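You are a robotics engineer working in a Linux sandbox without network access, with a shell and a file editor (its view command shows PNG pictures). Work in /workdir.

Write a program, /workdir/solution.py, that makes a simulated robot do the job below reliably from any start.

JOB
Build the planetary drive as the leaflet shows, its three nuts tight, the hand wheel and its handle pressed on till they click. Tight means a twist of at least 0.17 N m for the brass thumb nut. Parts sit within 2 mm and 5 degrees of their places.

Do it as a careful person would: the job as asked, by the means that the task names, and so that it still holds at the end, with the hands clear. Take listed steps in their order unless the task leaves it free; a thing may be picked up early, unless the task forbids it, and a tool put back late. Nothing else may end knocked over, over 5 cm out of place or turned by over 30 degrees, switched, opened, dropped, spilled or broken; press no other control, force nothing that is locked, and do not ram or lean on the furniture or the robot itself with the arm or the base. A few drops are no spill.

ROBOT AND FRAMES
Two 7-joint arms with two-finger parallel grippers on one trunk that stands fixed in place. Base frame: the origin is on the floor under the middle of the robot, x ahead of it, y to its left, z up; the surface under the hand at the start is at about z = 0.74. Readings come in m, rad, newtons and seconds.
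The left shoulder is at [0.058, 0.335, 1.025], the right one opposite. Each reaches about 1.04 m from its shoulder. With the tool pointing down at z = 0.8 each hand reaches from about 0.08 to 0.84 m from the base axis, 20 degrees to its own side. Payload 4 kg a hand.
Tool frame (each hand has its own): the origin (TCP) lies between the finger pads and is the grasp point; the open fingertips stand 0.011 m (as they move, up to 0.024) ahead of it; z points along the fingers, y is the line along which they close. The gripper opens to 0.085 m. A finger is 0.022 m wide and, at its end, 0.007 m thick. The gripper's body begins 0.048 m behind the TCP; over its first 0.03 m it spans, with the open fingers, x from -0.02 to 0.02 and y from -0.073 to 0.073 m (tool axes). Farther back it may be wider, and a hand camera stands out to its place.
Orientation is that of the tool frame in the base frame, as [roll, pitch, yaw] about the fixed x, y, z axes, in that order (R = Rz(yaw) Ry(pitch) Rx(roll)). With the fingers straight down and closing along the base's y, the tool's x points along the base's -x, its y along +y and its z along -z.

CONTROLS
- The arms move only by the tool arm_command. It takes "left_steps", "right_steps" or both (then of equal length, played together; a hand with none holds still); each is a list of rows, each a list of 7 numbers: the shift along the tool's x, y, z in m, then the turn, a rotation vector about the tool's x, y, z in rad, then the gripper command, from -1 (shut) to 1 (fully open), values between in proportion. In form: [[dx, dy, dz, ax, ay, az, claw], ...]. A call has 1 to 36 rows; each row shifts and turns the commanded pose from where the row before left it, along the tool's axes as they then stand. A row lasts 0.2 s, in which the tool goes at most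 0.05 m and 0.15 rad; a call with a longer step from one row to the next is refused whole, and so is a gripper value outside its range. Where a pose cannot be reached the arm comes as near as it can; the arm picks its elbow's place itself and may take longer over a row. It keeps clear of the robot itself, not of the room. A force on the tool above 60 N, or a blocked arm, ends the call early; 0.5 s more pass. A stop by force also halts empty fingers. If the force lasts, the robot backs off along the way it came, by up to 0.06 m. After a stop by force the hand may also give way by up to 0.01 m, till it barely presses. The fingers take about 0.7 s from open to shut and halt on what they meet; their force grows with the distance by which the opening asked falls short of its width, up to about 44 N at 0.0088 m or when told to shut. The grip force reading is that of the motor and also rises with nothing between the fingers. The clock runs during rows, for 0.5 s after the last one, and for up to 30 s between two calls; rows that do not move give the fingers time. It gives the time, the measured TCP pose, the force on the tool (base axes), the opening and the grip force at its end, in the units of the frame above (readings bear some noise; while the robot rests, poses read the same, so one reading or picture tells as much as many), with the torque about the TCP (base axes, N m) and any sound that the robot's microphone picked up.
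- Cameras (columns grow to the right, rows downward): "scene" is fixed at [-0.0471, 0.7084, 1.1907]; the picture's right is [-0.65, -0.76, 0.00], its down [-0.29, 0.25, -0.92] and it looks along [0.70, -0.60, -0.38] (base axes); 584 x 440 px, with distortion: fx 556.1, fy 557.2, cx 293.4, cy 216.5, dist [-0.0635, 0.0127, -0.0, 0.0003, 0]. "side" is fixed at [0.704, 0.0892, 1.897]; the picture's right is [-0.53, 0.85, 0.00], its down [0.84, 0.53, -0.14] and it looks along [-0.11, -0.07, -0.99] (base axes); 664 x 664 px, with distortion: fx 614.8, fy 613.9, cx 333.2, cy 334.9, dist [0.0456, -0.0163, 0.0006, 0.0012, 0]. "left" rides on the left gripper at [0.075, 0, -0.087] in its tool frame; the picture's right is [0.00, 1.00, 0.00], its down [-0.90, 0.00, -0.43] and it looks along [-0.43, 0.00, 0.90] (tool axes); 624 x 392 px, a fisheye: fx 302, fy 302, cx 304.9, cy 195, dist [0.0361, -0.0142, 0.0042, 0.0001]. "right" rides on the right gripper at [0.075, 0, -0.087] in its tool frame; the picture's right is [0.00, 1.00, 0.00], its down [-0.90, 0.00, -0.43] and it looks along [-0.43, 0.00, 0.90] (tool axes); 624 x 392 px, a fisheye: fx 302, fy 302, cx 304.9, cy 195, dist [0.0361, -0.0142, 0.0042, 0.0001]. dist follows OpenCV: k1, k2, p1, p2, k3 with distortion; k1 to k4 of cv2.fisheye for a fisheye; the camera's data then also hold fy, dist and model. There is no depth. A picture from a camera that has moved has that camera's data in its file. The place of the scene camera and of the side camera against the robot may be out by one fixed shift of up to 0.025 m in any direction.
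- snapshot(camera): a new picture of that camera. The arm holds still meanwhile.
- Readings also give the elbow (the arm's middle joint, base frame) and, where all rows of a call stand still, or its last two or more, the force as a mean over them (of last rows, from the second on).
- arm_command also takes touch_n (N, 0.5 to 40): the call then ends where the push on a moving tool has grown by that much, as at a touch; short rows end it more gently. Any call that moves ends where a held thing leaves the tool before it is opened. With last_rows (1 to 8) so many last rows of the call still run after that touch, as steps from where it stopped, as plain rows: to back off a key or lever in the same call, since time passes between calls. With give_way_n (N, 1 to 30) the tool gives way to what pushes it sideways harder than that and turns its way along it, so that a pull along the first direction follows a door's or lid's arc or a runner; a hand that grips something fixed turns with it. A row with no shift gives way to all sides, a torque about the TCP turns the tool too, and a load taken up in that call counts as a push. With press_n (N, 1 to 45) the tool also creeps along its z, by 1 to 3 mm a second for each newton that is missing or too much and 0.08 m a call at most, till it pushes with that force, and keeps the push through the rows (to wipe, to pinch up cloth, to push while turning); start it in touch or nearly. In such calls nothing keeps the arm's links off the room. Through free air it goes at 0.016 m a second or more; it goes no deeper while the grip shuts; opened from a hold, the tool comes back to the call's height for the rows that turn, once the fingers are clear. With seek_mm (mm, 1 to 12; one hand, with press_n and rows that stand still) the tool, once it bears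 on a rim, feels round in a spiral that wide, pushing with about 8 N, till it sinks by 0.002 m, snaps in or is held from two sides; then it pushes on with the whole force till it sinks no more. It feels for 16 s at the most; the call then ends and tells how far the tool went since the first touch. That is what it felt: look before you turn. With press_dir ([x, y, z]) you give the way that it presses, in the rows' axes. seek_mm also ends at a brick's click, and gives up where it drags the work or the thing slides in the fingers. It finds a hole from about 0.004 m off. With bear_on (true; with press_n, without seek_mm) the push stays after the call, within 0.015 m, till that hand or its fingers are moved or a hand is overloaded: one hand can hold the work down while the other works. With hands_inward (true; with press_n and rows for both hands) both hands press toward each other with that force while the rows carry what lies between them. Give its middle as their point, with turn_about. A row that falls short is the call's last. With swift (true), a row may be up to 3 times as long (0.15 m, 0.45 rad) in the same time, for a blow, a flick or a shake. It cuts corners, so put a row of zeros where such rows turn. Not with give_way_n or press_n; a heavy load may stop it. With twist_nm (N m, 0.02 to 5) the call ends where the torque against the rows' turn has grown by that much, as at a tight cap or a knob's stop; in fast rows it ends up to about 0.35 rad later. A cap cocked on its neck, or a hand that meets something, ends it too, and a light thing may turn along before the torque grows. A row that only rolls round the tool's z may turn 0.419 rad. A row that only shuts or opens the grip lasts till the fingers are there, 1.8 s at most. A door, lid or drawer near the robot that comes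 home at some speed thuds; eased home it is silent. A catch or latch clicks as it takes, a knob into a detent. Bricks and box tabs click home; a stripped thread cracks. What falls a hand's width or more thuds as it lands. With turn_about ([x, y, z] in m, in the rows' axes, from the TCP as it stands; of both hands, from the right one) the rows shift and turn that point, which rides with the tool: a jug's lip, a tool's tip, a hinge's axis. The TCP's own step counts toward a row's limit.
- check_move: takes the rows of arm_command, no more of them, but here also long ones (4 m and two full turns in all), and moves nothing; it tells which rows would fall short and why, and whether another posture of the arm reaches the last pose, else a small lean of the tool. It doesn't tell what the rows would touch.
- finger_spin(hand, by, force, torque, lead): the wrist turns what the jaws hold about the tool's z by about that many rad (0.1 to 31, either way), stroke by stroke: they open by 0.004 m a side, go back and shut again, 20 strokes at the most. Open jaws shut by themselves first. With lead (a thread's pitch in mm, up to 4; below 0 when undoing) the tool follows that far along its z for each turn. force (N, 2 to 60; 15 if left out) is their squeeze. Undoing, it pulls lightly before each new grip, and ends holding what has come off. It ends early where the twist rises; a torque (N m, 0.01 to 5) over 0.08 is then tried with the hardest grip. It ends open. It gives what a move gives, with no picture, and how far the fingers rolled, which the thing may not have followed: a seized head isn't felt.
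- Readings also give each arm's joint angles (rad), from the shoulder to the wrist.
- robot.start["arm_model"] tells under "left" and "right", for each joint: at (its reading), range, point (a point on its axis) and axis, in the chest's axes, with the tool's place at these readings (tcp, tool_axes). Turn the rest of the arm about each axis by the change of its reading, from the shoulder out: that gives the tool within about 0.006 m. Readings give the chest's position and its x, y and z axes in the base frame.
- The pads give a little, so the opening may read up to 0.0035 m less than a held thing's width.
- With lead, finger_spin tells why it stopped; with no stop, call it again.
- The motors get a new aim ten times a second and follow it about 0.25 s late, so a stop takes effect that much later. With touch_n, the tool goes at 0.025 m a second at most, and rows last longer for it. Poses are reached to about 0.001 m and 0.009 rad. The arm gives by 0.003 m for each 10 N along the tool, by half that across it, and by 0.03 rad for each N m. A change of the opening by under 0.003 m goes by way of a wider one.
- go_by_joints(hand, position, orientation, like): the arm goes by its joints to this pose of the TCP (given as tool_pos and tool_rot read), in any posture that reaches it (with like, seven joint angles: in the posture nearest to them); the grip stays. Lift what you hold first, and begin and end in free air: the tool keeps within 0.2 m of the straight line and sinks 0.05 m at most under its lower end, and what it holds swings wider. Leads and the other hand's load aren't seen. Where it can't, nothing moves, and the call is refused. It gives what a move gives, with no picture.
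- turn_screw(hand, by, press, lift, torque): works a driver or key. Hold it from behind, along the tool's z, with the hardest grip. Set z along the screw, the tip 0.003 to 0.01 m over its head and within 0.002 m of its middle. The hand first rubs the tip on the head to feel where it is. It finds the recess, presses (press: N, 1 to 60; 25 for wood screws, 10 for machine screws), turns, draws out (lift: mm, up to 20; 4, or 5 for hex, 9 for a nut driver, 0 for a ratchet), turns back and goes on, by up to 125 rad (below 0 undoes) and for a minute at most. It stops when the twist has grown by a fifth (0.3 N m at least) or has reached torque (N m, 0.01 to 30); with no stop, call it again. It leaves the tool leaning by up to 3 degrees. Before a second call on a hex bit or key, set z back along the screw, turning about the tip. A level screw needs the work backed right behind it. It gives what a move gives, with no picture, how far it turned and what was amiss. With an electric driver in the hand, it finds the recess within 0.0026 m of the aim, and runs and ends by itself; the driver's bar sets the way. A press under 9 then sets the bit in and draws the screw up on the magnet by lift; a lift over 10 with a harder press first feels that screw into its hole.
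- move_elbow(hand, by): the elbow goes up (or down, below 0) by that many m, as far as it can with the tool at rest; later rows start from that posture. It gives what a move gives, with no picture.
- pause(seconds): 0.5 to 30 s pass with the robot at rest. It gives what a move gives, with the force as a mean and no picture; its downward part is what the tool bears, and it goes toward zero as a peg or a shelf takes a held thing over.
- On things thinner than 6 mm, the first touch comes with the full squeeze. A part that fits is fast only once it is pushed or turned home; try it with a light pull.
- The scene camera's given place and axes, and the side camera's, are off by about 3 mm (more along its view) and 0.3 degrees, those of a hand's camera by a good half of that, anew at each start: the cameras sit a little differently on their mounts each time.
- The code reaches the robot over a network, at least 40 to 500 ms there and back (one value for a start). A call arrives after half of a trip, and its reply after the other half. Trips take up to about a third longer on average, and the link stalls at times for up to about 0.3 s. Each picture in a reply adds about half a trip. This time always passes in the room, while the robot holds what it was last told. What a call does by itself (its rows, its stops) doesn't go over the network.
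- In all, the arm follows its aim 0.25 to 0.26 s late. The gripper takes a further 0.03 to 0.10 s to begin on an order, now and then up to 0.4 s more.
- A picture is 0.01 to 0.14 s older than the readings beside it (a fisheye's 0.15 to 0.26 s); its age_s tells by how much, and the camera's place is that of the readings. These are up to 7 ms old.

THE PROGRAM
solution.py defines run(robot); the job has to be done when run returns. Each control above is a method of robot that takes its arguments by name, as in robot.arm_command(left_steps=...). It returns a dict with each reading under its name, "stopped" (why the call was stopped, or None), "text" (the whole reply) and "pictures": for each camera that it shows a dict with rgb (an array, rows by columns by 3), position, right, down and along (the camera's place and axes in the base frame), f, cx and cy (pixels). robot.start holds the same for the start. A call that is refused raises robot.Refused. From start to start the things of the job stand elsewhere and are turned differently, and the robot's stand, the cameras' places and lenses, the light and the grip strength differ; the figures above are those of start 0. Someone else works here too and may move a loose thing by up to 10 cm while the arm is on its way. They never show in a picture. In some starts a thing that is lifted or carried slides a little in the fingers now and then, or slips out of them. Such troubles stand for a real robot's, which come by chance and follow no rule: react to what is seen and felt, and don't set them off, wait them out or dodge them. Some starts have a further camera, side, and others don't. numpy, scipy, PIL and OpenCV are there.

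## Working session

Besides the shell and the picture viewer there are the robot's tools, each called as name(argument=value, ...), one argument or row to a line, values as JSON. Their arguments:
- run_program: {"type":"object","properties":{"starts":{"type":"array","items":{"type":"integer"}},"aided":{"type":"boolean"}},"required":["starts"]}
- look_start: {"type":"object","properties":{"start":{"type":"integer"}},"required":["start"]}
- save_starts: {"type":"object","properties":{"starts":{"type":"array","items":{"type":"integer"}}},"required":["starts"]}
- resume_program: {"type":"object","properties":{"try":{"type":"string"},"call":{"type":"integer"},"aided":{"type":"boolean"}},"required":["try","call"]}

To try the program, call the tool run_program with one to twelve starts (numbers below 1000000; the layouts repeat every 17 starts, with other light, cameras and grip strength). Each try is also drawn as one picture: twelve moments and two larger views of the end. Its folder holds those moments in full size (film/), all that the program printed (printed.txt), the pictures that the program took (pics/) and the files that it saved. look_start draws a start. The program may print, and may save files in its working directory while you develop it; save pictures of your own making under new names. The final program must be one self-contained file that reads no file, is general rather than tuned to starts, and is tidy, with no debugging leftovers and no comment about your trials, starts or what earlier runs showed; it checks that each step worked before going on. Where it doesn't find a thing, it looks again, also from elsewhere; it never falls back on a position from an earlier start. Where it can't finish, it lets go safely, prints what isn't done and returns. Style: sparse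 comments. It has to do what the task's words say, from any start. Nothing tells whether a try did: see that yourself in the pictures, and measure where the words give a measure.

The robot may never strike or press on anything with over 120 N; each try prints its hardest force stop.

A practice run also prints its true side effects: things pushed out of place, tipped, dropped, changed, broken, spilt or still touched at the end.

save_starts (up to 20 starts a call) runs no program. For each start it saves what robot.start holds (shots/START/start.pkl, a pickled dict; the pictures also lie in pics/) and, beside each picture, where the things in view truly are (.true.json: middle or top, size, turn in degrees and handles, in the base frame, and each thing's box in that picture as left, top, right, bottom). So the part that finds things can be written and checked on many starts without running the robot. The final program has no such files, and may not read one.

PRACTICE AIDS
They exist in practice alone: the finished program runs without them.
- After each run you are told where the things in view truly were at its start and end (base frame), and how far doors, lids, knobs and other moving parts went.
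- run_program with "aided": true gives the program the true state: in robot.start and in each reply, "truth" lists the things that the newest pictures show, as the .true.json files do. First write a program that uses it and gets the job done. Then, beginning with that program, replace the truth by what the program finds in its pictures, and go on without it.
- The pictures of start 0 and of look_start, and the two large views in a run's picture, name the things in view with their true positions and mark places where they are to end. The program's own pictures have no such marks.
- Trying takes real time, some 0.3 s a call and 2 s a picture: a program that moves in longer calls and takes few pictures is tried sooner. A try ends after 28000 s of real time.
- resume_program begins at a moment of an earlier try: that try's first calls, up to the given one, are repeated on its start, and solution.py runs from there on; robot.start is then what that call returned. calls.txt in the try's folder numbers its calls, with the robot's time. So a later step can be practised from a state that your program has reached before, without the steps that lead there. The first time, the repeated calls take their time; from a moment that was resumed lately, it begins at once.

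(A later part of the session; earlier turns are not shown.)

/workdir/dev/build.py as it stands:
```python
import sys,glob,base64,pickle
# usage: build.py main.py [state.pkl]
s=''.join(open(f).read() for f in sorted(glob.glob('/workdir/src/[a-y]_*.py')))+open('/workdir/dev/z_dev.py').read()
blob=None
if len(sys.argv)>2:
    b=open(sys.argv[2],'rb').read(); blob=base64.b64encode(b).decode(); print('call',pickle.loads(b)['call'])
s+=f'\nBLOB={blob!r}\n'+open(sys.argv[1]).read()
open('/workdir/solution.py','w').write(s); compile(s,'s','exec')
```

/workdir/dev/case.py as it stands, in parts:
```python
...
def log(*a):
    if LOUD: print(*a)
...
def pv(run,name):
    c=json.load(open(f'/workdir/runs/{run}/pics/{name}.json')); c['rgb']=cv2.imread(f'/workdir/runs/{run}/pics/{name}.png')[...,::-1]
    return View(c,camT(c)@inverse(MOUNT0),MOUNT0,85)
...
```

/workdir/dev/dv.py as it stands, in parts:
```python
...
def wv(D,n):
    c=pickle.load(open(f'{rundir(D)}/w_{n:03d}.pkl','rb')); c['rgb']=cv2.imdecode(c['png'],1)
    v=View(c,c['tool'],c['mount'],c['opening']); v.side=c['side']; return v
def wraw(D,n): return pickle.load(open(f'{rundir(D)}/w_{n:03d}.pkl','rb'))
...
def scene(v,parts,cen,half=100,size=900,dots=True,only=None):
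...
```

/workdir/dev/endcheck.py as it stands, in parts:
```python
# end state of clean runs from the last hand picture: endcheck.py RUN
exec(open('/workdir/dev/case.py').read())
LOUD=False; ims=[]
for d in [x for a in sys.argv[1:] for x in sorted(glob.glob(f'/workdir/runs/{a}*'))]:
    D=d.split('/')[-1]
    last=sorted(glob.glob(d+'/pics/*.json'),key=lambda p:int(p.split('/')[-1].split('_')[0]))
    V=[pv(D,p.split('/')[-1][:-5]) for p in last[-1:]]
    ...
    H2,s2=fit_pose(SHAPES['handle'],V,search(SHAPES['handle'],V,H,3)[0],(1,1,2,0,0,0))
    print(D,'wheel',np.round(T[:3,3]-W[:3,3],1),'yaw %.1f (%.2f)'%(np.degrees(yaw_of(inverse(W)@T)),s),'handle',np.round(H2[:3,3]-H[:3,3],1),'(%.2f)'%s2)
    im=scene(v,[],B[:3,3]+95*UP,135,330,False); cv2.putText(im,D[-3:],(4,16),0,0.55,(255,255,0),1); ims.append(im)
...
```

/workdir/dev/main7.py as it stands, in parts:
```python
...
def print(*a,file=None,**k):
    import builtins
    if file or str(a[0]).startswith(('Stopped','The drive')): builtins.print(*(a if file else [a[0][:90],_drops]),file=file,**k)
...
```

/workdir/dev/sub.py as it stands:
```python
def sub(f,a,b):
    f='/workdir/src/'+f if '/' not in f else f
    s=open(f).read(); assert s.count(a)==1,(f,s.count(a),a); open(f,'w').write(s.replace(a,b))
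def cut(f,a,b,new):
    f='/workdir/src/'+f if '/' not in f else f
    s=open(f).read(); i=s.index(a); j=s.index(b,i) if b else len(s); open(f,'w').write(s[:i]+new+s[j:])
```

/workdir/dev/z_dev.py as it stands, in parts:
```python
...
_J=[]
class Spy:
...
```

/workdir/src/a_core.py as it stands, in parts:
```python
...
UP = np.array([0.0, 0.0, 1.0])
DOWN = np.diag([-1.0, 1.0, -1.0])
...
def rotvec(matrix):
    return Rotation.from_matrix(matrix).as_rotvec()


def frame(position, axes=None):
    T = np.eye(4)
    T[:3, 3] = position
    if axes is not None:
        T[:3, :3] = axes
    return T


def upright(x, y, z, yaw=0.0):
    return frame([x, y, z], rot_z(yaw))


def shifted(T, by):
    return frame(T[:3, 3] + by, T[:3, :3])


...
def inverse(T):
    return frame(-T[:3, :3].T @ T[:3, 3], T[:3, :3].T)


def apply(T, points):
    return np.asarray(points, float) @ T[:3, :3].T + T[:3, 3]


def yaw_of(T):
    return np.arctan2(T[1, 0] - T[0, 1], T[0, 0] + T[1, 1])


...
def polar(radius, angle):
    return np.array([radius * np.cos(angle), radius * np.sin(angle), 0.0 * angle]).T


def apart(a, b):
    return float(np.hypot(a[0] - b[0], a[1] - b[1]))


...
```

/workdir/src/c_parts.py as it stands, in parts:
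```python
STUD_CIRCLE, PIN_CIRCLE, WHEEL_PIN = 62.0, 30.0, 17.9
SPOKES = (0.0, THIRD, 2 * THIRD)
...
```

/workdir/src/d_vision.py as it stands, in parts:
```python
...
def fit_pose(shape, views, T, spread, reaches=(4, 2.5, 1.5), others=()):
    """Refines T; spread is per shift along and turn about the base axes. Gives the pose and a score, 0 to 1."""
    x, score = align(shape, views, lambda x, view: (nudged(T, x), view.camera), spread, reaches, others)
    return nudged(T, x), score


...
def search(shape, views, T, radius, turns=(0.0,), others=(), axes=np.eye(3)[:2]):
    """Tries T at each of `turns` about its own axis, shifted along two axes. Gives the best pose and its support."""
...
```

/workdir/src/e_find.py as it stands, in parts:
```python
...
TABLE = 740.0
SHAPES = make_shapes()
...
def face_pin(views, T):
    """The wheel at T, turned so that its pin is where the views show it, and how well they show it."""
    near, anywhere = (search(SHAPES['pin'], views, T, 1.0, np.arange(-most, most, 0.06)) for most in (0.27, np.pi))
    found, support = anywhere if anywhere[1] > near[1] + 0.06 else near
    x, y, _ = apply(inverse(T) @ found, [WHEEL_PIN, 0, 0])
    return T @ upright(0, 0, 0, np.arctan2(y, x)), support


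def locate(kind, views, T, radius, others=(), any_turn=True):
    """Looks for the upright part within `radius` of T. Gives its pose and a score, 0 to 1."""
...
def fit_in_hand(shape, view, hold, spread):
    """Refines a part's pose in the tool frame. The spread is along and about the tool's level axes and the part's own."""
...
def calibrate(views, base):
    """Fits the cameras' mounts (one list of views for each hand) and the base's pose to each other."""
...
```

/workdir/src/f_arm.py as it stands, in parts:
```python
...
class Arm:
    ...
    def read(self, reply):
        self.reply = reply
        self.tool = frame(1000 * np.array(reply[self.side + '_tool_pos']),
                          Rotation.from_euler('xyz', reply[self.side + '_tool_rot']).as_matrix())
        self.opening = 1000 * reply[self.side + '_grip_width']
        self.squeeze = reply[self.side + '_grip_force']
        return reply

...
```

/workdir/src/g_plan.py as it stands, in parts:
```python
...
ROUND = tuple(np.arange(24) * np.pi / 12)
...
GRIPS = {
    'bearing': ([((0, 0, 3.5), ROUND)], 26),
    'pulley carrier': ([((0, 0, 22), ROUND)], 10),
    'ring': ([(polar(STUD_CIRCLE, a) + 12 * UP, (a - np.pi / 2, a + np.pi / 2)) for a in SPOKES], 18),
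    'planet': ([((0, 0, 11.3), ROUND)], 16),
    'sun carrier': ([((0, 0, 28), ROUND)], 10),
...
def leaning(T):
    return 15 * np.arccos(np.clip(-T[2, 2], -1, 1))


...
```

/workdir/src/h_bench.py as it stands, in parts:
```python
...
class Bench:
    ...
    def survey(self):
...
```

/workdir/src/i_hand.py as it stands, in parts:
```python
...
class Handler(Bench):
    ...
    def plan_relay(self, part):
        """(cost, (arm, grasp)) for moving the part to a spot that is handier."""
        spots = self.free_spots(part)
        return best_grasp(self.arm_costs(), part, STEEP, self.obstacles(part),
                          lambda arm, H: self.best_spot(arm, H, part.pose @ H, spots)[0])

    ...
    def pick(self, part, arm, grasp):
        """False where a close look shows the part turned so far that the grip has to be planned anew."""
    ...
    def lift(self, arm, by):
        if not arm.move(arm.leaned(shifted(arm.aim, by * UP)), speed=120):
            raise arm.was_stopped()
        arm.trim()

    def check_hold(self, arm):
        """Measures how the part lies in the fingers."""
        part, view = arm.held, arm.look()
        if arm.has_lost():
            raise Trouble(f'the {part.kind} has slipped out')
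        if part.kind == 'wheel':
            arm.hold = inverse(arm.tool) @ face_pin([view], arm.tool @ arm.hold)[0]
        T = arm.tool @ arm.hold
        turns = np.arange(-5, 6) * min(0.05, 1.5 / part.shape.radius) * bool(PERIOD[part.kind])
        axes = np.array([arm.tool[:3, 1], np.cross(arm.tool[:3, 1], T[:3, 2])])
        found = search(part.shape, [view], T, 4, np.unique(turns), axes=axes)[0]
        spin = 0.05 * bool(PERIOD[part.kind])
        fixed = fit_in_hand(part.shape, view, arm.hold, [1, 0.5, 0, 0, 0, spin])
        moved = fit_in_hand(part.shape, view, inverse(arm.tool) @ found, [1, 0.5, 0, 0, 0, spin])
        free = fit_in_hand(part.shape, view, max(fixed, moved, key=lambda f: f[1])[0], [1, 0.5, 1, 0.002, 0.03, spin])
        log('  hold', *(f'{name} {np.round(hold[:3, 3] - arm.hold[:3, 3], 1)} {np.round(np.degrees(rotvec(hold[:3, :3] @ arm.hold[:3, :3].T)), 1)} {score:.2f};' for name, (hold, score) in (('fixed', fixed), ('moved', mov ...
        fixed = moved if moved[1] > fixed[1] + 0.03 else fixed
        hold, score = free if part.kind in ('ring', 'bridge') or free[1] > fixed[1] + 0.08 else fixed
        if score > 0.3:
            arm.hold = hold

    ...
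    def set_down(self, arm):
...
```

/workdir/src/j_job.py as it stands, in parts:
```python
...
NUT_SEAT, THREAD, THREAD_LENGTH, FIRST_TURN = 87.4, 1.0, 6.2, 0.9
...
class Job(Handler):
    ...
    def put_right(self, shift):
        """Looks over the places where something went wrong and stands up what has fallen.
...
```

View /tmp/a.png

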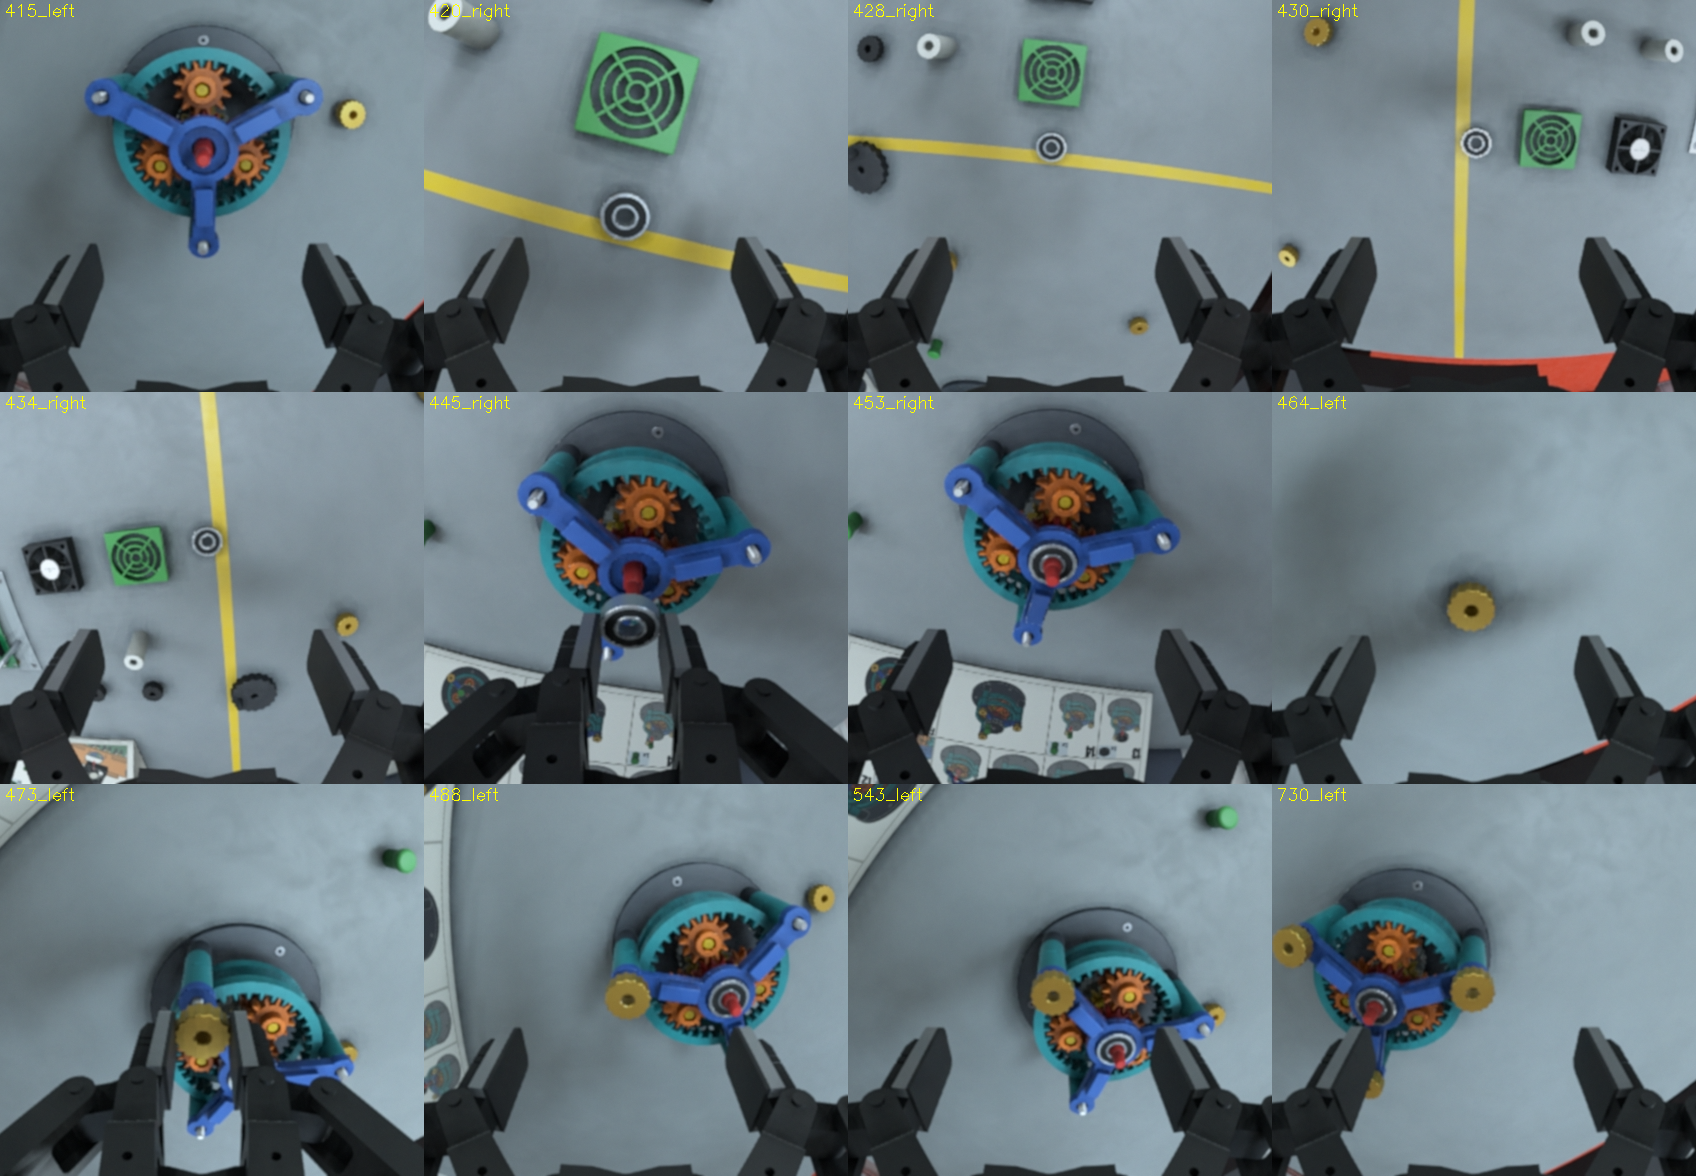

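```bash
cd /workdir; cat > dev/endcheck2.py <<'EOF'
# end state of clean runs from the last four hand pictures: endcheck2.py RUN
exec(open('/workdir/dev/case.py').read())
LOUD=False; ims=[]
for d in [x for a in sys.argv[1:] for x in sorted(glob.glob(f'/workdir/runs/{a}*'))]:
    D=d.split('/')[-1]
    last=sorted(glob.glob(d+'/pics/*.json'),key=lambda p:int(p.split('/')[-1].split('_')[0]))
    V=[pv(D,p.split('/')[-1][:-5]) for p in last[-4:]]
    tip=np.mean([v.tool[:3,3] for v in V],0)
    B=min((upright(x,y,TABLE) for x in (615,665) for y in (-10,40,90,140)),key=lambda T:apart(T[:3,3],tip))
    B,sb=fit_pose(SHAPES['bridge'],V,search(SHAPES['bridge'],V,shifted(B,80.4*UP),4)[0],(3,3,3,0,0,0.02),others=[(SHAPES['wheel'],shifted(B,96.3*UP))]); B=shifted(B,-80.4*UP)
    W=B@upright(0,0,96.3,-np.pi/2); H=W@upright(WHEEL_PIN,0,12)
    T=search(SHAPES['disc'],V,W,1.5,np.arange(-9,10)*0.018,[(SHAPES['handle'],H)])[0]
    T,s=fit_pose(SHAPES['disc'],V,T,(1,1,2,0,0,0.1),others=[(SHAPES['handle'],H)])
    H2,s2=fit_pose(SHAPES['handle'],V,search(SHAPES['handle'],V,H,3)[0],(1,1,2,0,0,0))
    print(D,'wheel',np.round(T[:3,3]-W[:3,3],1),'yaw %.1f (%.2f)'%(np.degrees(yaw_of(inverse(W)@T)),s),'handle',np.round(H2[:3,3]-H[:3,3],1),'(%.2f)'%s2)
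    im=scene(V[-1],[],B[:3,3]+80*UP,190,330,False); cv2.putText(im,D[-3:],(4,16),0,0.55,(255,255,0),1); ims.append(im)
ims+=[ims[0]*0]*(-len(ims)%4)
Image.fromarray(np.vstack([np.hstack(ims[i:i+4]) for i in range(0,len(ims),4)])).save('/tmp/a.png')
EOF
python dev/endcheck2.py 049; cat > /tmp/t.py <<'EOF'
exec(open('/workdir/dev/case.py').read())
D='049_start195'
for n in ('420_right','436_right'):
    v=pv(D,n); print(n,np.round(v.tool[:3,3],1))
    T=upright(*v.tool[:2,3],TABLE)
    P,s=locate('bearing',[v],T,9); print('  ',np.round(P[:3,3],1),s)
V=[pv(D,f'{n}_right') for n in (428,430,432,434)]
P,s=locate('bearing',V,T,9); print('  4',np.round(P[:3,3],1),s)
EOF
python /tmp/t.py; sed -n 376,386p runs/049_start195/calls.txt
```

```text
049_start185 wheel [ 0.6 -0.8 -1. ] yaw 0.3 (0.43) handle [ 0.6 -0.8 -0.3] (0.40)
049_start186 wheel [ 0.5 -0.6 -1. ] yaw -0.3 (0.29) handle [-1.1  0.2 -0.3] (0.28)
049_start187 wheel [-0.7 -2.3  0.2] yaw -1.5 (0.25) handle [-2.1 -2.9 -2.6] (0.28)
049_start188 wheel [-0.4  0.2 -0.5] yaw 2.7 (0.28) handle [-0.7 -0.5 -0.5] (0.28)
049_start189 wheel [-0.4  0.3 -1.1] yaw -0.1 (0.31) handle [ 0.1  0.6 -1. ] (0.29)
049_start190 wheel [-0.  -0.1 -0.8] yaw 0.6 (0.46) handle [ 0.  -0.5  0.2] (0.48)
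049_start191 wheel [-0.5  0.4 -2.7] yaw 1.0 (0.27) handle [-1.7 -1.4 -0.9] (0.31)
049_start192 wheel [-1.1  0.3 -1.7] yaw 3.1 (0.26) handle [-0.6 -1.7 -1.5] (0.33)
049_start193 wheel [ 0.1  0.7 -0.6] yaw 0.6 (0.25) handle [-1.3  0.8 -0.6] (0.25)
049_start194 wheel [ 0.1  0.2 -0.4] yaw 0.3 (0.26) handle [ 0.4  1.4 -0.7] (0.27)
049_start195 wheel [-0.5  0.2 -0.4] yaw 5.6 (0.22) handle [-0.7  1.2  0.1] (0.22)
049_start196 wheel [-1.  -0.1 -1. ] yaw 0.2 (0.27) handle [-1.  -0.6 -1.2] (0.28)
420_right [ 580.3 -327.2  798.2]
   [ 584.4 -333.5  740. ] 0.6459005031712487
436_right [ 587.  -328.5  799.9]
   [ 588.3 -330.8  740. ] 0.6246578892166601
  4 [ 590.2 -332.1  740. ] 0.4164582135962774
376 563.8 s arm_command
377 564.0 s snapshot
378 565.1 s arm_command
379 566.0 s arm_command
380 567.1 s arm_command
381 568.3 s arm_command
382 569.4 s arm_command
383 570.5 s arm_command
384 572.9 s arm_command
385 573.0 s snapshot
386 577.5 s arm_command
```

View /tmp/a.png

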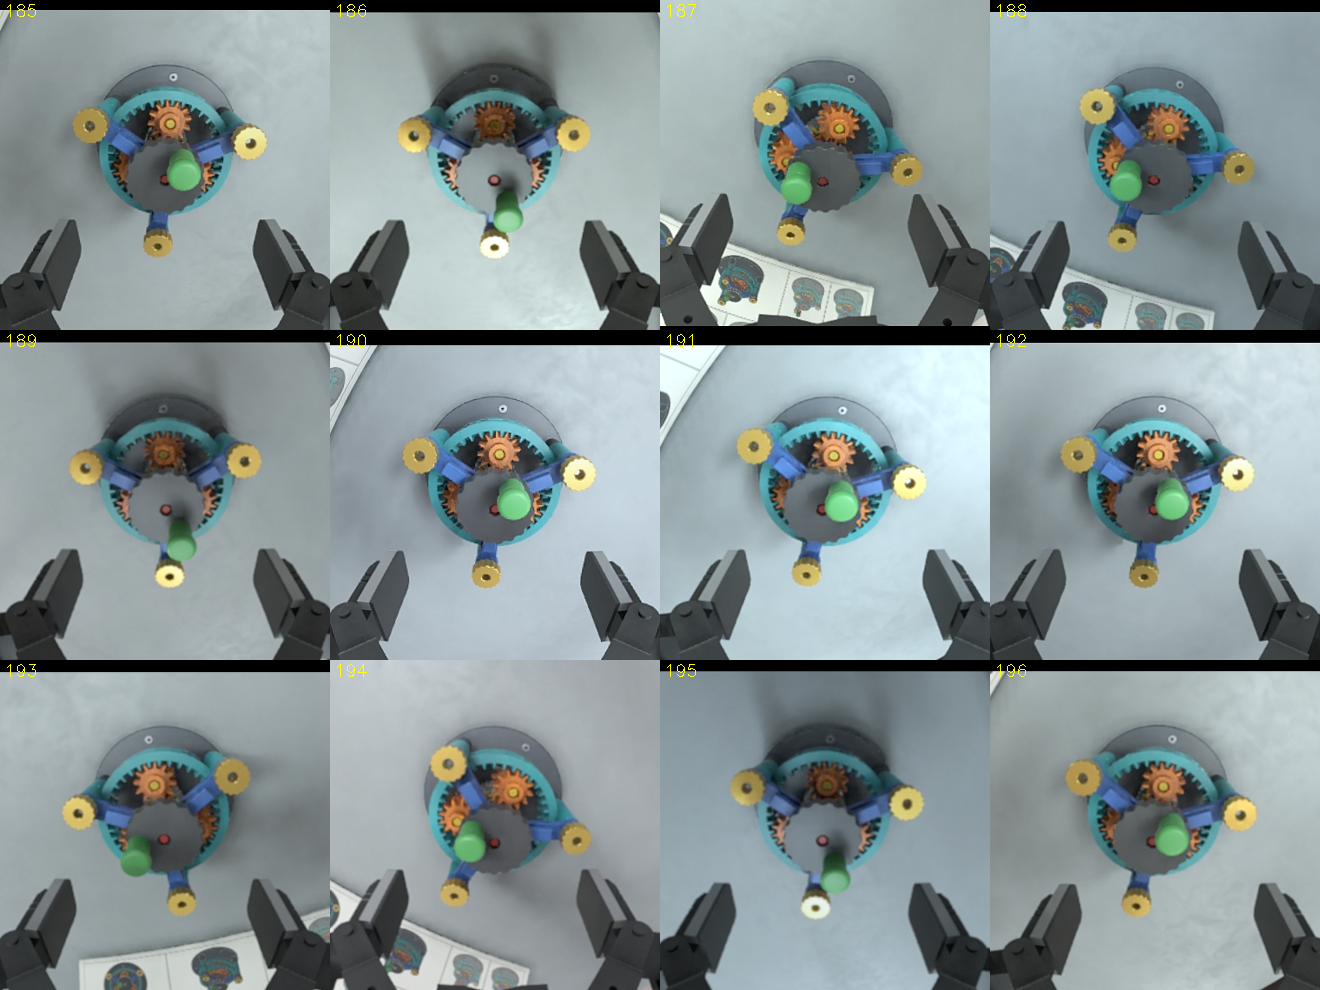

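```bash
cd /workdir; grep -n "def calibrate" -A22 src/e_find.py; cat > dev/endcheck2.py <<'EOF'
# end state of clean runs from the last four hand pictures, mounts calibrated on the survey: endcheck2.py RUN
exec(open('/workdir/dev/case.py').read())
LOUD=False; ims=[]
for d in [x for a in sys.argv[1:] for x in sorted(glob.glob(f'/workdir/runs/{a}*'))]:
    D=d.split('/')[-1]
    names=[p.split('/')[-1][:-5] for p in sorted(glob.glob(d+'/pics/*.json'),key=lambda p:int(p.split('/')[-1].split('_')[0]))]
    names=[n for n in names if not n.startswith('000')]
    V=[pv(D,n) for n in names[-4:]]; side=names[-1].split('_')[1]
    tip=np.mean([v.tool[:3,3] for v in V],0)
    B=min((upright(x,y,TABLE) for x in (615,665) for y in (-10,40,90,140)),key=lambda T:apart(T[:3,3],tip))
    k=[i for i,n in enumerate(names) if n.endswith('right')][1]
    groups=[[pv(D,n) for n in names[k-8:k]],[pv(D,n) for n in names[k:k+8]]]
    B,mounts,sb=calibrate(groups,B)
    for v in V: v.mount=mounts[side=='right']
    W=B@upright(0,0,96.3,-np.pi/2); H=W@upright(WHEEL_PIN,0,12)
    T=search(SHAPES['disc'],V,W,1.5,np.arange(-9,10)*0.018,[(SHAPES['handle'],H)])[0]
    T,s=fit_pose(SHAPES['disc'],V,T,(1,1,2,0,0,0.1),others=[(SHAPES['handle'],H)])
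    H2,s2=fit_pose(SHAPES['handle'],V,search(SHAPES['handle'],V,H,3)[0],(1,1,2,0,0,0))
    nuts=[fit_pose(SHAPES['nut'],V,B@upright(*polar(STUD_CIRCLE,a)[:2],NUT_SEAT),(1,1,2,0,0,0))[0][2,3]-TABLE-NUT_SEAT for a in SPOKES]
    print(D,'(%.2f) wheel'%sb,np.round(T[:3,3]-W[:3,3],1),'yaw %.1f (%.2f)'%(np.degrees(yaw_of(inverse(W)@T)),s),'handle',np.round(H2[:3,3]-H[:3,3],1),'(%.2f)'%s2,'nuts z',np.round(nuts,1),flush=True)
    im=scene(V[-1],[],B[:3,3]+80*UP,190,330,False); cv2.putText(im,D[-3:],(4,16),0,0.55,(255,255,0),1); ims.append(im)
ims+=[ims[0]*0]*(-len(ims)%4)
Image.fromarray(np.vstack([np.hstack(ims[i:i+4]) for i in range(0,len(ims),4)])).save('/tmp/a.png')
EOF
python dev/endcheck2.py 049
```

```text
417:def calibrate(views, base):
418-    """Fits the cameras' mounts (one list of views for each hand) and the base's pose to each other."""
419-    mounts = [group[0].mount for group in views]
420-    hand = {id(v): i for i, group in enumerate(views) for v in group}
421-
422-    def mount(x, i):
423-        return nudged(mounts[i], x[6 + 6 * i:12 + 6 * i])
424-
425-    spread = [5, 5, 0.1, 0, 0, 0.05] + [0.3, 0.3, 0.3, 0.003, 0.003, 0.003] * len(views)
426-    x, score = align(SHAPES['base'], sum(views, []), lambda x, v: (nudged(base, x), v.tool @ mount(x, hand[id(v)])),
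427-                     spread, (6, 4, 2.5, 1.5))
428-    return nudged(base, x), [mount(x, i) for i in range(len(views))], score
429-
430-
049_start185 (0.61) wheel [ 1.1  0.4 -0.3] yaw 0.3 (0.45) handle [1.2 0.2 0.1] (0.42) nuts z [-0.1  0.4  0.1]
049_start186 (0.56) wheel [ 0.6  0.3 -0.7] yaw -1.2 (0.50) handle [ 0.2  0.2 -0.2] (0.52) nuts z [ 0.2 -0.2 -0.1]
049_start187 (0.58) wheel [ 0.3 -0.2 -0.6] yaw -0.7 (0.51) handle [ 0.2 -0.3 -0. ] (0.57) nuts z [0.6 0.1 0.3]
049_start188 (0.59) wheel [-0.4  0.8 -0.8] yaw 0.1 (0.52) handle [-0.3  0.7 -0.3] (0.53) nuts z [-0.5 -0.5 -0.2]
049_start189 (0.54) wheel [-0.3  0.3 -0.6] yaw 0.0 (0.43) handle [-0.3  0.2 -0.2] (0.48) nuts z [0.4 0.2 0.3]
049_start190 (0.63) wheel [ 0.9 -0.3 -0.2] yaw 0.6 (0.57) handle [ 1.1 -0.4  0.4] (0.60) nuts z [0.4 0.5 0.6]
049_start191 (0.65) wheel [ 0.1  0.1 -1. ] yaw 0.1 (0.55) handle [ 0.2 -0.1 -0.3] (0.58) nuts z [-0.2 -0.5 -0.2]
049_start192 (0.63) wheel [-0.5 -0.8 -0.7] yaw 2.1 (0.54) handle [ 0.2 -0.9 -0.3] (0.54) nuts z [ 0.  -0.   0.2]
049_start193 (0.56) wheel [ 0.   0.4 -1.2] yaw 1.0 (0.44) handle [ 0.3  0.2 -0.8] (0.48) nuts z [-1.  -0.8 -0.7]
049_start194 (0.58) wheel [-0.2  0.6 -0.3] yaw -0.8 (0.47) handle [-0.4  0.6  0.3] (0.52) nuts z [ 0.2 -0.   0.4]
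049_start195 (0.51) wheel [-0.2  1.1  0.2] yaw 2.7 (0.42) handle [0.6 1.1 0.5] (0.44) nuts z [1.  0.7 1.2]
049_start196 (0.57) wheel [-0.1  0.5 -0.2] yaw -0.2 (0.46) handle [-0.1  0.3  0.4] (0.50) nuts z [0.5 0.7 0.8]
```

```bash
cd /workdir; ls runs/049_start189/pics/*.png | xargs -n1 basename | sort -n | tail -26 | tr '\n' ' '; tail -95 runs/049_start189/calls.txt | awk '{printf "%s %s %s; ", $1,$2,substr($4,1,4)}'
```

```text
619_left.png 622_right.png 637_right.png 644_right.png 653_right.png 703_left.png 706_right.png 714_right.png 725_right.png 728_left.png 730_left.png 732_left.png 734_left.png 736_left.png 743_left.png 756_left.png 758_left.png 760_left.png 762_left.png 764_left.png 771_left.png 778_left.png 780_left.png 782_left.png 784_left.png 786_left.png 634 1158.5 arm_; 635 1163.6 arm_; 636 1164.6 arm_; 637 1165.7 arm_; 638 1169.1 arm_; 639 1170.2 arm_; 640 1171.5 arm_; 641 1183.8 fing; 642 1185.2 arm_; 643 1199.4 fing; 644 1200.5 arm_; 645 1202.4 arm_; 646 1202.7 snap; 647 1208.0 arm_; 648 1210.5 arm_; 649 1210.7 snap; 650 1212.1 arm_; 651 1213.0 arm_; 652 1214.5 arm_; 653 1216.3 arm_; 654 1217.4 arm_; 655 1222.6 arm_; 656 1222.8 snap; 657 1224.0 arm_; 658 1224.9 arm_; 659 1225.8 arm_; 660 1226.7 arm_; 661 1227.6 arm_; 662 1228.5 arm_; 663 1230.1 arm_; 664 1231.6 arm_; 665 1232.9 arm_; 666 1234.8 arm_; 667 1235.0 snap; 668 1240.8 arm_; 669 1247.3 arm_; 670 1247.5 snap; 671 1252.0 arm_; 672 1252.2 snap; 673 1256.0 arm_; 674 1256.2 snap; 675 1260.0 arm_; 676 1260.2 snap; 677 1263.3 arm_; 678 1263.5 snap; 679 1265.6 arm_; 680 1266.5 arm_; 681 1267.8 arm_; 682 1269.1 arm_; 683 1270.2 arm_; 684 1273.3 arm_; 685 1273.5 snap; 686 1274.5 arm_; 687 1275.3 arm_; 688 1276.2 arm_; 689 1277.1 arm_; 690 1278.8 arm_; 691 1279.0 chec; 692 1282.3 arm_; 693 1283.8 arm_; 694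 1284.9 arm_; 695 1286.0 arm_; 696 1288.2 arm_; 697 1288.4 snap; 698 1291.9 arm_; 699 1292.0 snap; 700 1295.4 arm_; 701 1295.6 snap; 702 1299.0 arm_; 703 1299.2 snap; 704 1302.6 arm_; 705 1302.7 snap; 706 1304.6 arm_; 707 1305.5 arm_; 708 1306.8 arm_; 709 1307.9 arm_; 710 1309.0 arm_; 711 1313.3 arm_; 712 1313.5 snap; 713 1314.6 arm_; 714 1315.5 arm_; 715 1317.3 arm_; 716 1318.8 arm_; 717 1320.0 arm_; 718 1322.1 arm_; 719 1322.3 snap; 720 1326.8 arm_; 721 1327.0 snap; 722 1330.4 arm_; 723 1330.6 snap; 724 1334.0 arm_; 725 1334.2 snap; 726 1337.6 arm_; 727 1337.8 snap; 728 1343.0 arm_; 
```

```bash
cd /workdir; cat > /tmp/t.py <<'EOF'
exec(open('/workdir/dev/case.py').read())
D='049_start189'; d='/workdir/runs/'+D
names=[p.split('/')[-1][:-5] for p in sorted(glob.glob(d+'/pics/*.json'),key=lambda p:int(p.split('/')[-1].split('_')[0]))]
names=[n for n in names if not n.startswith('000')]
k=[i for i,n in enumerate(names) if n.endswith('right')][1]
groups=[[pv(D,n) for n in names[k-8:k]],[pv(D,n) for n in names[k:k+8]]]
B,mounts,sb=calibrate(groups,upright(665,40,TABLE)); print(B[:3,3])
def P(n):
    v=pv(D,n); v.mount=mounts[n.endswith('right')]; return v
for grp in ((728,730,732,734),(756,758,760,762)):
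    V=[P(f'{n}_left') for n in grp]
    W=face_pin(V,B@upright(0,0,96.3,-np.pi/2))[0]
    W,s=fit_pose(SHAPES['wheel'],V,W,(1,1,1,0,0,0.1)); print('wheel',np.round(W[:3,3]-B[:3,3],2),np.degrees(yaw_of(W)),s,'pin',np.round(apply(W,[WHEEL_PIN,0,12])-B[:3,3],2))
    Q,s=fit_pose(SHAPES['pin'],V,W,(1,1,1,0,0,0)); print('   pin alone',np.round(apply(Q,[WHEEL_PIN,0,12])-B[:3,3],2),s)
ims=[]
for n in ('743_left','771_left'):
    v=P(n); v.opening=19
    print(n,np.round(v.tool[:3,3]-B[:3,3],1),'lean',np.degrees(leaning(v.tool)/15),'yaw',yaw_of(v.tool@frame([0,0,0],DOWN)))
    H=W@upright(WHEEL_PIN,0,12+25)
    T,s=fit_pose(SHAPES['handle'],[v],search(SHAPES['handle'],[v],H,4)[0],(2,2,0,0,0,0)); print('  fixed',np.round(T[:3,3]-H[:3,3],1),s)
    T2,s=fit_pose(SHAPES['handle'],[v],T,(2,2,2,0.1,0.1,0)); print('  free',np.round(T2[:3,3]-H[:3,3],1),np.round(np.degrees(rotvec(T2[:3,:3]@T[:3,:3].T)),1),s)
    ims.append(scene(v,[('handle',T),('pin',W)],T[:3,3],55,500,True))
Image.fromarray(np.hstack(ims)).save('/tmp/a.png')
EOF
python /tmp/t.py; grep -n "def scene" -A14 dev/dv.py
```

```text
[664.61274489  39.889699   740.20355816]
wheel [-0.18 -0.4  95.42] -89.98916212272458 0.35588573921691746 pin [ -0.18 -18.3  107.42]
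   pin alone [  0.15 -18.32 107.48] 0.28517551236513194
wheel [-0.68  0.14 95.63] -89.88387955536064 0.3633562390361098 pin [ -0.65 -17.76 107.63]
   pin alone [ -0.15 -18.14 109.08] 0.3052393899672501
743_left [  0.5 -18.7 168.2] lean 0.24425919469554447 yaw -1.5827924395317066
  fixed [-0.2 -0.1  0. ] 0.20225724379887564
  free [-1.6 -0.   1.3] [-2.2  9.5  0. ] 0.4611689705990941
771_left [ -0.4 -18.3 170.6] lean 0.19302690967060293 yaw 1.5851901479095247
  fixed [-0.1  0.1  0. ] 0.3679360937686759
  free [-0.4 -0.8  0.9] [-1.2  1.3 -0. ] 0.4537205635917361
36:def scene(v,parts,cen,half=100,size=900,dots=True,only=None):
37-    uv0=v.project(np.array(cen,float)[None])[0]; s=size/(2*half)
38-    M=np.array([[s,0,size/2-s*uv0[0]],[0,s,size/2-s*uv0[1]]])
39-    im=cv2.warpAffine(v.rgb,M,(size,size),flags=cv2.INTER_CUBIC); im=((im/255.)**0.8*255).astype(np.uint8)
40-    for j,(k,P) in enumerate(parts if dots else []):
41-        if only and k not in only: continue
42-        p,d=visible_edges(SHAPES[k],P,v,[(SHAPES[a],b) for i,(a,b) in enumerate(parts) if i!=j])
43-        if len(p):
44-            for q in v.project(apply(P,p))*s+M[:,2]: cv2.circle(im,(int(q[0]*16),int(q[1]*16)),18,(255,0,255),-1,cv2.LINE_AA,4)
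45-    return im
```

View /tmp/a.png

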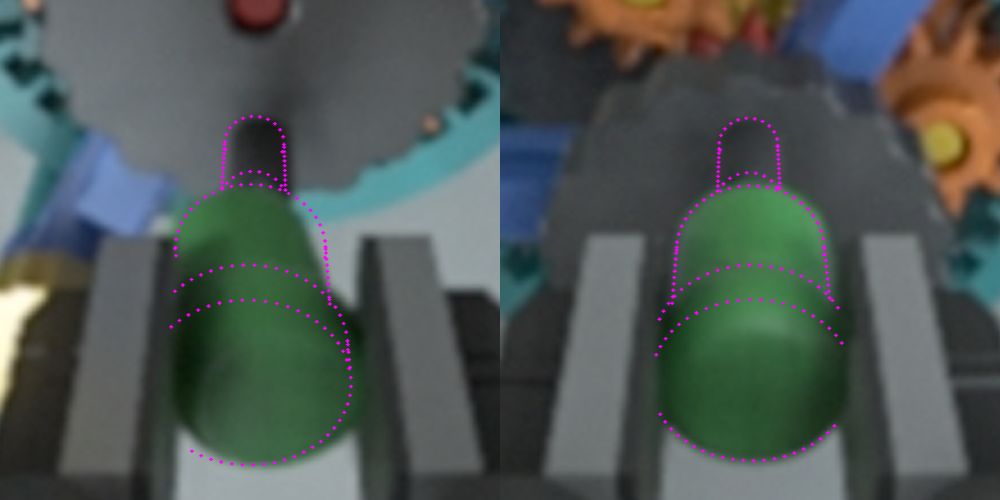

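```bash
cd /workdir; grep -n "def fit_in_hand" -A8 src/*.py; cat > /tmp/t.py <<'EOF'
exec(open('/workdir/dev/case.py').read())
out=[]
for f in sorted(glob.glob('/workdir/runs/0[2-4]*/log.txt')):
    run=f.split('/')[-2]
    if int(run[:3])<28: continue
    L=open(f).read().split('\n'); held=False; first=False
    for i,l in enumerate(L):
        if 'pick handle' in l: held=True; first=True
        elif 'pick ' in l: held=False
        if held and 'hold fixed' in l and first:
            first=False
            n=int(L[i-1].split('look')[1].split()[0])
            try: r=wraw(run,n); v=wv(run,n)
            except Exception as e: continue
            S=SHAPES['handle']; h=r['hold']
            fx=fit_in_hand(S,v,h,[1,.5,0,0,0,0]); fr=fit_in_hand(S,v,fx[0],[1,.5,1,.002,.03,0]); f2=fit_in_hand(S,v,fx[0],[1,2,1,.1,.03,0])
            res=[x for x in L[i:i+14] if 'lowered' in x][:1]
            z=res and res[0].split('lowered [')[1].split(']')[0].split()[2]
            print(run,n,'fixed %.2f free %.2f roll %.2f'%(fx[1],fr[1],f2[1]),np.round(f2[0][:3,3]-fx[0][:3,3],1),np.round(np.degrees(rotvec(f2[0][:3,:3]@h[:3,:3].T))[:2],1),'z',z,'<<<' if f2[1]>fx[1]+0.08 else '')
EOF
python /tmp/t.py
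```

```text
src/e_find.py:93:def fit_in_hand(shape, view, hold, spread):
src/e_find.py-94-    """Refines a part's pose in the tool frame. The spread is along and about the tool's level axes and the part's own."""
src/e_find.py-95-    up = hold[:3, 2]
src/e_find.py-96-    ahead = np.cross([0, 1, 0], up)
src/e_find.py-97-    axes = np.c_[ahead, np.cross(up, ahead), up] / [np.linalg.norm(ahead), np.linalg.norm(ahead), 1]
src/e_find.py-98-    pivot = frame([0, 0, 20], axes)
src/e_find.py-99-
src/e_find.py-100-    def moved(x):
src/e_find.py-101-        return pivot @ frame(x[:3], rot(x[3:] * [1, 1, 0])) @ inverse(pivot) @ hold @ upright(0, 0, 0, x[5])
028_start102 78 fixed 0.42 free 0.42 roll 0.44 [ 0.3  0.2 -0.4] [-1.5  1. ] z -0.71 
028_start103 78 fixed 0.50 free 0.51 roll 0.52 [-0.  -0.  -0.2] [ 0.6 -0.9] z -0.23 
028_start104 80 fixed 0.45 free 0.48 roll 0.49 [ 0.3  0.  -0.7] [-0.  -0.2] z -0.77 
028_start105 92 fixed 0.42 free 0.46 roll 0.45 [ 0.4  0.  -0.7] [ 0.2 -0.5] z -0.78 
028_start106 86 fixed 0.43 free 0.44 roll 0.44 [ 0.  -0.1 -0.1] [ 0.4 -0.4] z -0.62 
028_start107 91 fixed 0.57 free 0.57 roll 0.56 [-0.  -0.1 -0. ] [ 0.9 -0.3] z -0.29 
029_start109 86 fixed 0.37 free 0.39 roll 0.42 [ 0.2  0.4 -0.5] [-2.  -0.4] z -0.4 
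029_start110 81 fixed 0.59 free 0.58 roll 0.60 [-0.  -0.1 -0.1] [ 0.7 -0.2] z -1.11 
029_start111 87 fixed 0.52 free 0.53 roll 0.54 [ 0.1  0.  -0.2] [-0.3 -0.4] z -0.52 
029_start112 87 fixed 0.49 free 0.51 roll 0.52 [ 0.2  0.4 -0.3] [-2.3  0.4] z -0.99 
029_start113 108 fixed 0.49 free 0.52 roll 0.52 [ 0.3 -0.1 -0.5] [2.1 0.1] z -0.82 
032_start108 153 fixed 0.46 free 0.47 roll 0.47 [ 0.1  0.1 -0.2] [-0.7 -0.1] z -1.1 
032_start114 95 fixed 0.49 free 0.53 roll 0.52 [-0.1  0.  -0.2] [-0.2 -0.9] z -0.48 
032_start115 77 fixed 0.44 free 0.47 roll 0.47 [ 0.4  0.3 -0.5] [-1.9  0.6] z -0.88 
032_start116 80 fixed 0.54 free 0.54 roll 0.54 [-0.1 -0.   0. ] [ 0.8 -0.4] z -0.57 
032_start117 101 fixed 0.52 free 0.53 roll 0.53 [ 0.3 -0.1 -0.5] [ 0.7 -0.3] z -0.92 
032_start118 78 fixed 0.51 free 0.57 roll 0.56 [ 0.3 -0.  -0.6] [ 0.  -0.8] z -0.55 
036_start119 322 fixed 0.45 free 0.46 roll 0.46 [ 0.1  0.1 -0.1] [-0.2 -0.1] z -0.11 
036_start120 209 fixed 0.44 free 0.45 roll 0.46 [-0.2 -0.1  0.1] [ 1.4 -0.5] z -0.68 
037_start127 92 fixed 0.38 free 0.39 roll 0.38 [ 0.1  0.1 -0.1] [0.1 0.2] z -0.37 
037_start128 85 fixed 0.48 free 0.50 roll 0.50 [-0.3  0.   0.3] [-0.2 -0.4] z 13.25 
037_start128 98 fixed 0.45 free 0.47 roll 0.45 [ 0.3  0.  -0.2] [-0.2  0.9] z 12.34 
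037_start128 111 fixed 0.43 free 0.46 roll 0.45 [ 0.4 -0.1 -0.7] [ 1.4 -0.6] z 13.55 
037_start128 124 fixed 0.48 free 0.48 roll 0.49 [ 0.2  0.1 -0.4] [-1.  -0.4] z 0.05 
037_start129 132 fixed 0.44 free 0.49 roll 0.52 [ 0.5  0.  -0.6] [-1.2  1.4] z 12.85 
038_start130 92 fixed 0.39 free 0.39 roll 0.41 [-0.1  0.4  0. ] [-2.  -0.2] z 0.11 
038_start131 85 fixed 0.54 free 0.60 roll 0.60 [ 0.   0.1 -0.4] [-0.3 -1. ] z -0.06 
038_start132 79 fixed 0.47 free 0.48 roll 0.50 [ 0.3  0.2 -0.4] [-1.8  0.3] z -1.2 
038_start133 91 fixed 0.39 free 0.40 roll 0.39 [ 0.3 -0.1 -0.4] [-0.3  0.9] z -1.14 
038_start134 80 fixed 0.24 free 0.25 roll 0.35 [-0.1  0.4 -0. ] [-4.6  0. ] z 13.34 <<<
038_start135 79 fixed 0.54 free 0.55 roll 0.56 [-0.  -0.1 -0.2] [ 0.9 -0.7] z -0.43 
039_start136 95 fixed 0.45 free 0.46 roll 0.49 [ 0.5  0.  -0.6] [-1.1  0.6] z -0.69 
039_start137 86 fixed 0.53 free 0.54 roll 0.54 [-0.2 -0.   0. ] [ 0.  -0.9] z -0.41 
039_start138 96 fixed 0.53 free 0.55 roll 0.54 [ 0.2 -0.  -0.5] [ 0.5 -0.6] z -0.7 
039_start139 99 fixed 0.42 free 0.43 roll 0.45 [ 0.3  0.3 -0.6] [-0.8 -0.6] z -0.39 
039_start140 122 fixed 0.42 free 0.42 roll 0.44 [-0.1  0.1  0.1] [-0.7 -0.1] z -0.38 
039_start143 80 fixed 0.49 free 0.49 roll 0.53 [ 0.2 -0.1 -0.4] [ 1.4 -0.2] z -0.75 
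039_start144 106 fixed 0.53 free 0.57 roll 0.57 [-0.1 -0.1 -0.1] [ 0.9 -1.1] z -1.05 
039_start145 105 fixed 0.36 free 0.41 roll 0.40 [ 0.5 -0.1 -0.6] [0.6 0.4] z -1.15 
039_start146 114 fixed 0.44 free 0.45 roll 0.46 [ 0.2  0.1 -0.3] [-1.   0.2] z -1.18 
039_start147 88 fixed 0.52 free 0.54 roll 0.54 [0.  0.1 0.2] [-1.1  0.7] z -0.82 
039_start148 104 fixed 0.52 free 0.53 roll 0.54 [-0.2 -0.  -0.1] [ 0.2 -0.7] z -0.37 
043_start52 193 fixed 0.53 free 0.54 roll 0.51 [-0.1  0.  -0. ] [-0.5 -0.6] z -0.33 
043_start58 188 fixed 0.49 free 0.50 roll 0.51 [ 0.2  0.1 -0.2] [-0.8  0.7] z -0.79 
043_start67 163 fixed 0.59 free 0.64 roll 0.63 [-0.1 -0.  -0.3] [ 0.1 -1. ] z -0.64 
046_start134 111 fixed 0.52 free 0.52 roll 0.52 [-0.2 -0.   0.3] [-0.  -0.4] z 13.1 
046_start134 117 fixed 0.41 free 0.43 roll 0.45 [-0.  -0.1 -0.2] [ 1.3 -0.8] z 13.09 
046_start134 123 fixed 0.52 free 0.52 roll 0.52 [-0.   0.   0.1] [-0.5 -0. ] z -0.01 
046_start174 92 fixed 0.46 free 0.47 roll 0.49 [ 0.2  0.1 -0.6] [-1.1 -0.8] z 3.81 
046_start174 115 fixed 0.44 free 0.45 roll 0.46 [ 0.1 -0.  -0.3] [ 0.7 -0.4] z 10.97 
046_start174 121 fixed 0.53 free 0.53 roll 0.53 [ 0.2  0.  -0.2] [-0.2  0.3] z -0.94 
046_start52 83 fixed 0.55 free 0.56 roll 0.54 [ 0.1  0.3 -0.2] [-2.2 -0.2] z 12.05 
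046_start52 89 fixed 0.46 free 0.48 roll 0.49 [ 0.3 -0.  -0.6] [ 0.6 -0.6] z 12.25 
046_start52 95 fixed 0.50 free 0.49 roll 0.51 [ 0.1 -0.1 -0.1] [1.4 0.4] z -0.44 
046_start55 92 fixed 0.38 free 0.38 roll 0.39 [ 0.2  0.1 -0.4] [-0.5 -0.6] z 12.66 
046_start55 98 fixed 0.46 free 0.47 roll 0.46 [-0.  -0.   0.1] [0.2 0.1] z -0.86 
046_start61 83 fixed 0.44 free 0.45 roll 0.47 [ 0.4  0.2 -0.6] [-1.7 -0. ] z 11.89 
046_start61 106 fixed 0.47 free 0.55 roll 0.55 [ 0.6  0.  -0.9] [-0.4  0.6] z -1.31 <<<
046_start64 117 fixed 0.50 free 0.52 roll 0.51 [ 0.5 -0.  -0.8] [-0.6 -0.8] z 12.04 
046_start64 123 fixed 0.48 free 0.51 roll 0.52 [ 0.3 -0.1 -0.6] [ 0.9 -0.6] z 9.43 
046_start64 129 fixed 0.53 free 0.53 roll 0.51 [ 0.1  0.  -0.1] [-1.2  0.4] z -0.66 
048_start119 93 fixed 0.47 free 0.51 roll 0.51 [ 0.4  0.2 -0.4] [-1.7  0.5] z 13.44 
048_start119 99 fixed 0.29 free 0.26 roll 0.47 [ 0.2 -2.  -0.3] [6.6 1.1] z 13.24 <<<
048_start119 105 fixed 0.49 free 0.52 roll 0.52 [ 0.3  0.  -0.2] [-0.3  1.1] z -0.76 
048_start134 187 fixed 0.55 free 0.56 roll 0.57 [-0.  -0.1  0.2] [0.6 0.9] z 3.96 
048_start134 193 fixed 0.55 free 0.54 roll 0.53 [-0.1  0.   0.2] [-0.6  0.2] z 11.4 
048_start134 199 fixed 0.54 free 0.55 roll 0.55 [-0.3  0.1  0.4] [-2.   0.2] z -0.1 
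048_start174 83 fixed 0.44 free 0.44 roll 0.47 [-0.1 -0.1  0.2] [1.4 0.2] z 12.84 
048_start174 89 fixed 0.40 free 0.41 roll 0.43 [ 0.2  0.3 -0.1] [-2.   1.1] z -0.47 
048_start58 89 fixed 0.44 free 0.45 roll 0.47 [ 0.3  0.  -0.3] [-1.2  0.8] z 11.77 
048_start58 95 fixed 0.56 free 0.59 roll 0.60 [ 0.1 -0.   0.2] [-0.1  1.3] z -0.54 
048_start66 101 fixed 0.53 free 0.57 roll 0.57 [0.  0.1 0.1] [-0.7  1. ] z -0.63 
048_start67 84 fixed 0.39 free 0.39 roll 0.40 [ 0.1  0.1 -0. ] [-2.9  1.6] z 12.36 
048_start67 90 fixed 0.49 free 0.52 roll 0.49 [-0.2  0.1  0.3] [-1.7  0.4] z -0.74 
```

```bash
cd /workdir; cat > /tmp/e.py <<'EOF'
exec(open('/workdir/dev/sub.py').read())
sub('i_hand.py',"""        free = fit_in_hand(part.shape, view, max(fixed, moved, key=lambda f: f[1])[0], [1, 0.5, 1, 0.002, 0.03, spin])
""","""        # The pads meet only the handle's cap, so it may sit cocked between them.
        roll = 0.1 if part.kind == 'handle' else 0.002
        free = fit_in_hand(part.shape, view, max(fixed, moved, key=lambda f: f[1])[0], [1, 0.5, 1, roll, 0.03, spin])
""")
EOF
python /tmp/e.py
cat > dev/main12.py <<'EOF'
# how far the handle cocks when it is gripped off-centre (run aided)
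_seize=Job.seize; _E=[0]
def _seize2(self,part,arm,T,lead): return _seize(self,part,arm,T@frame([0,_E[0],0]),lead)
Job.seize=_seize2
def run(robot):
    job=Job(Spy(robot)); _J.append(job); job.survey()
    for e in (0,1.5,-1.5,2.5,-2.5,3.5):
        for level in (12,7,4):
            GRIPS['handle']=([((0,0,level),ROUND)],19); _E[0]=e
            try:
                job.put_right(0)
                part=[p for p in job.loose if p.kind=='handle'][0]
                arm,H=job.plan_relay(part)[1]
                job.pick(part,arm,H); _E[0]=0
                job.lift(arm,40); log('CASE',e,level); job.check_hold(arm); job.set_down(arm)
            except Trouble as t:
                _E[0]=0; log('TROUBLE',t); job.mishaps=[apply(job.active.tool,[0,0,24])]
EOF
python dev/build.py dev/main12.py
```

```text
(no output)
```

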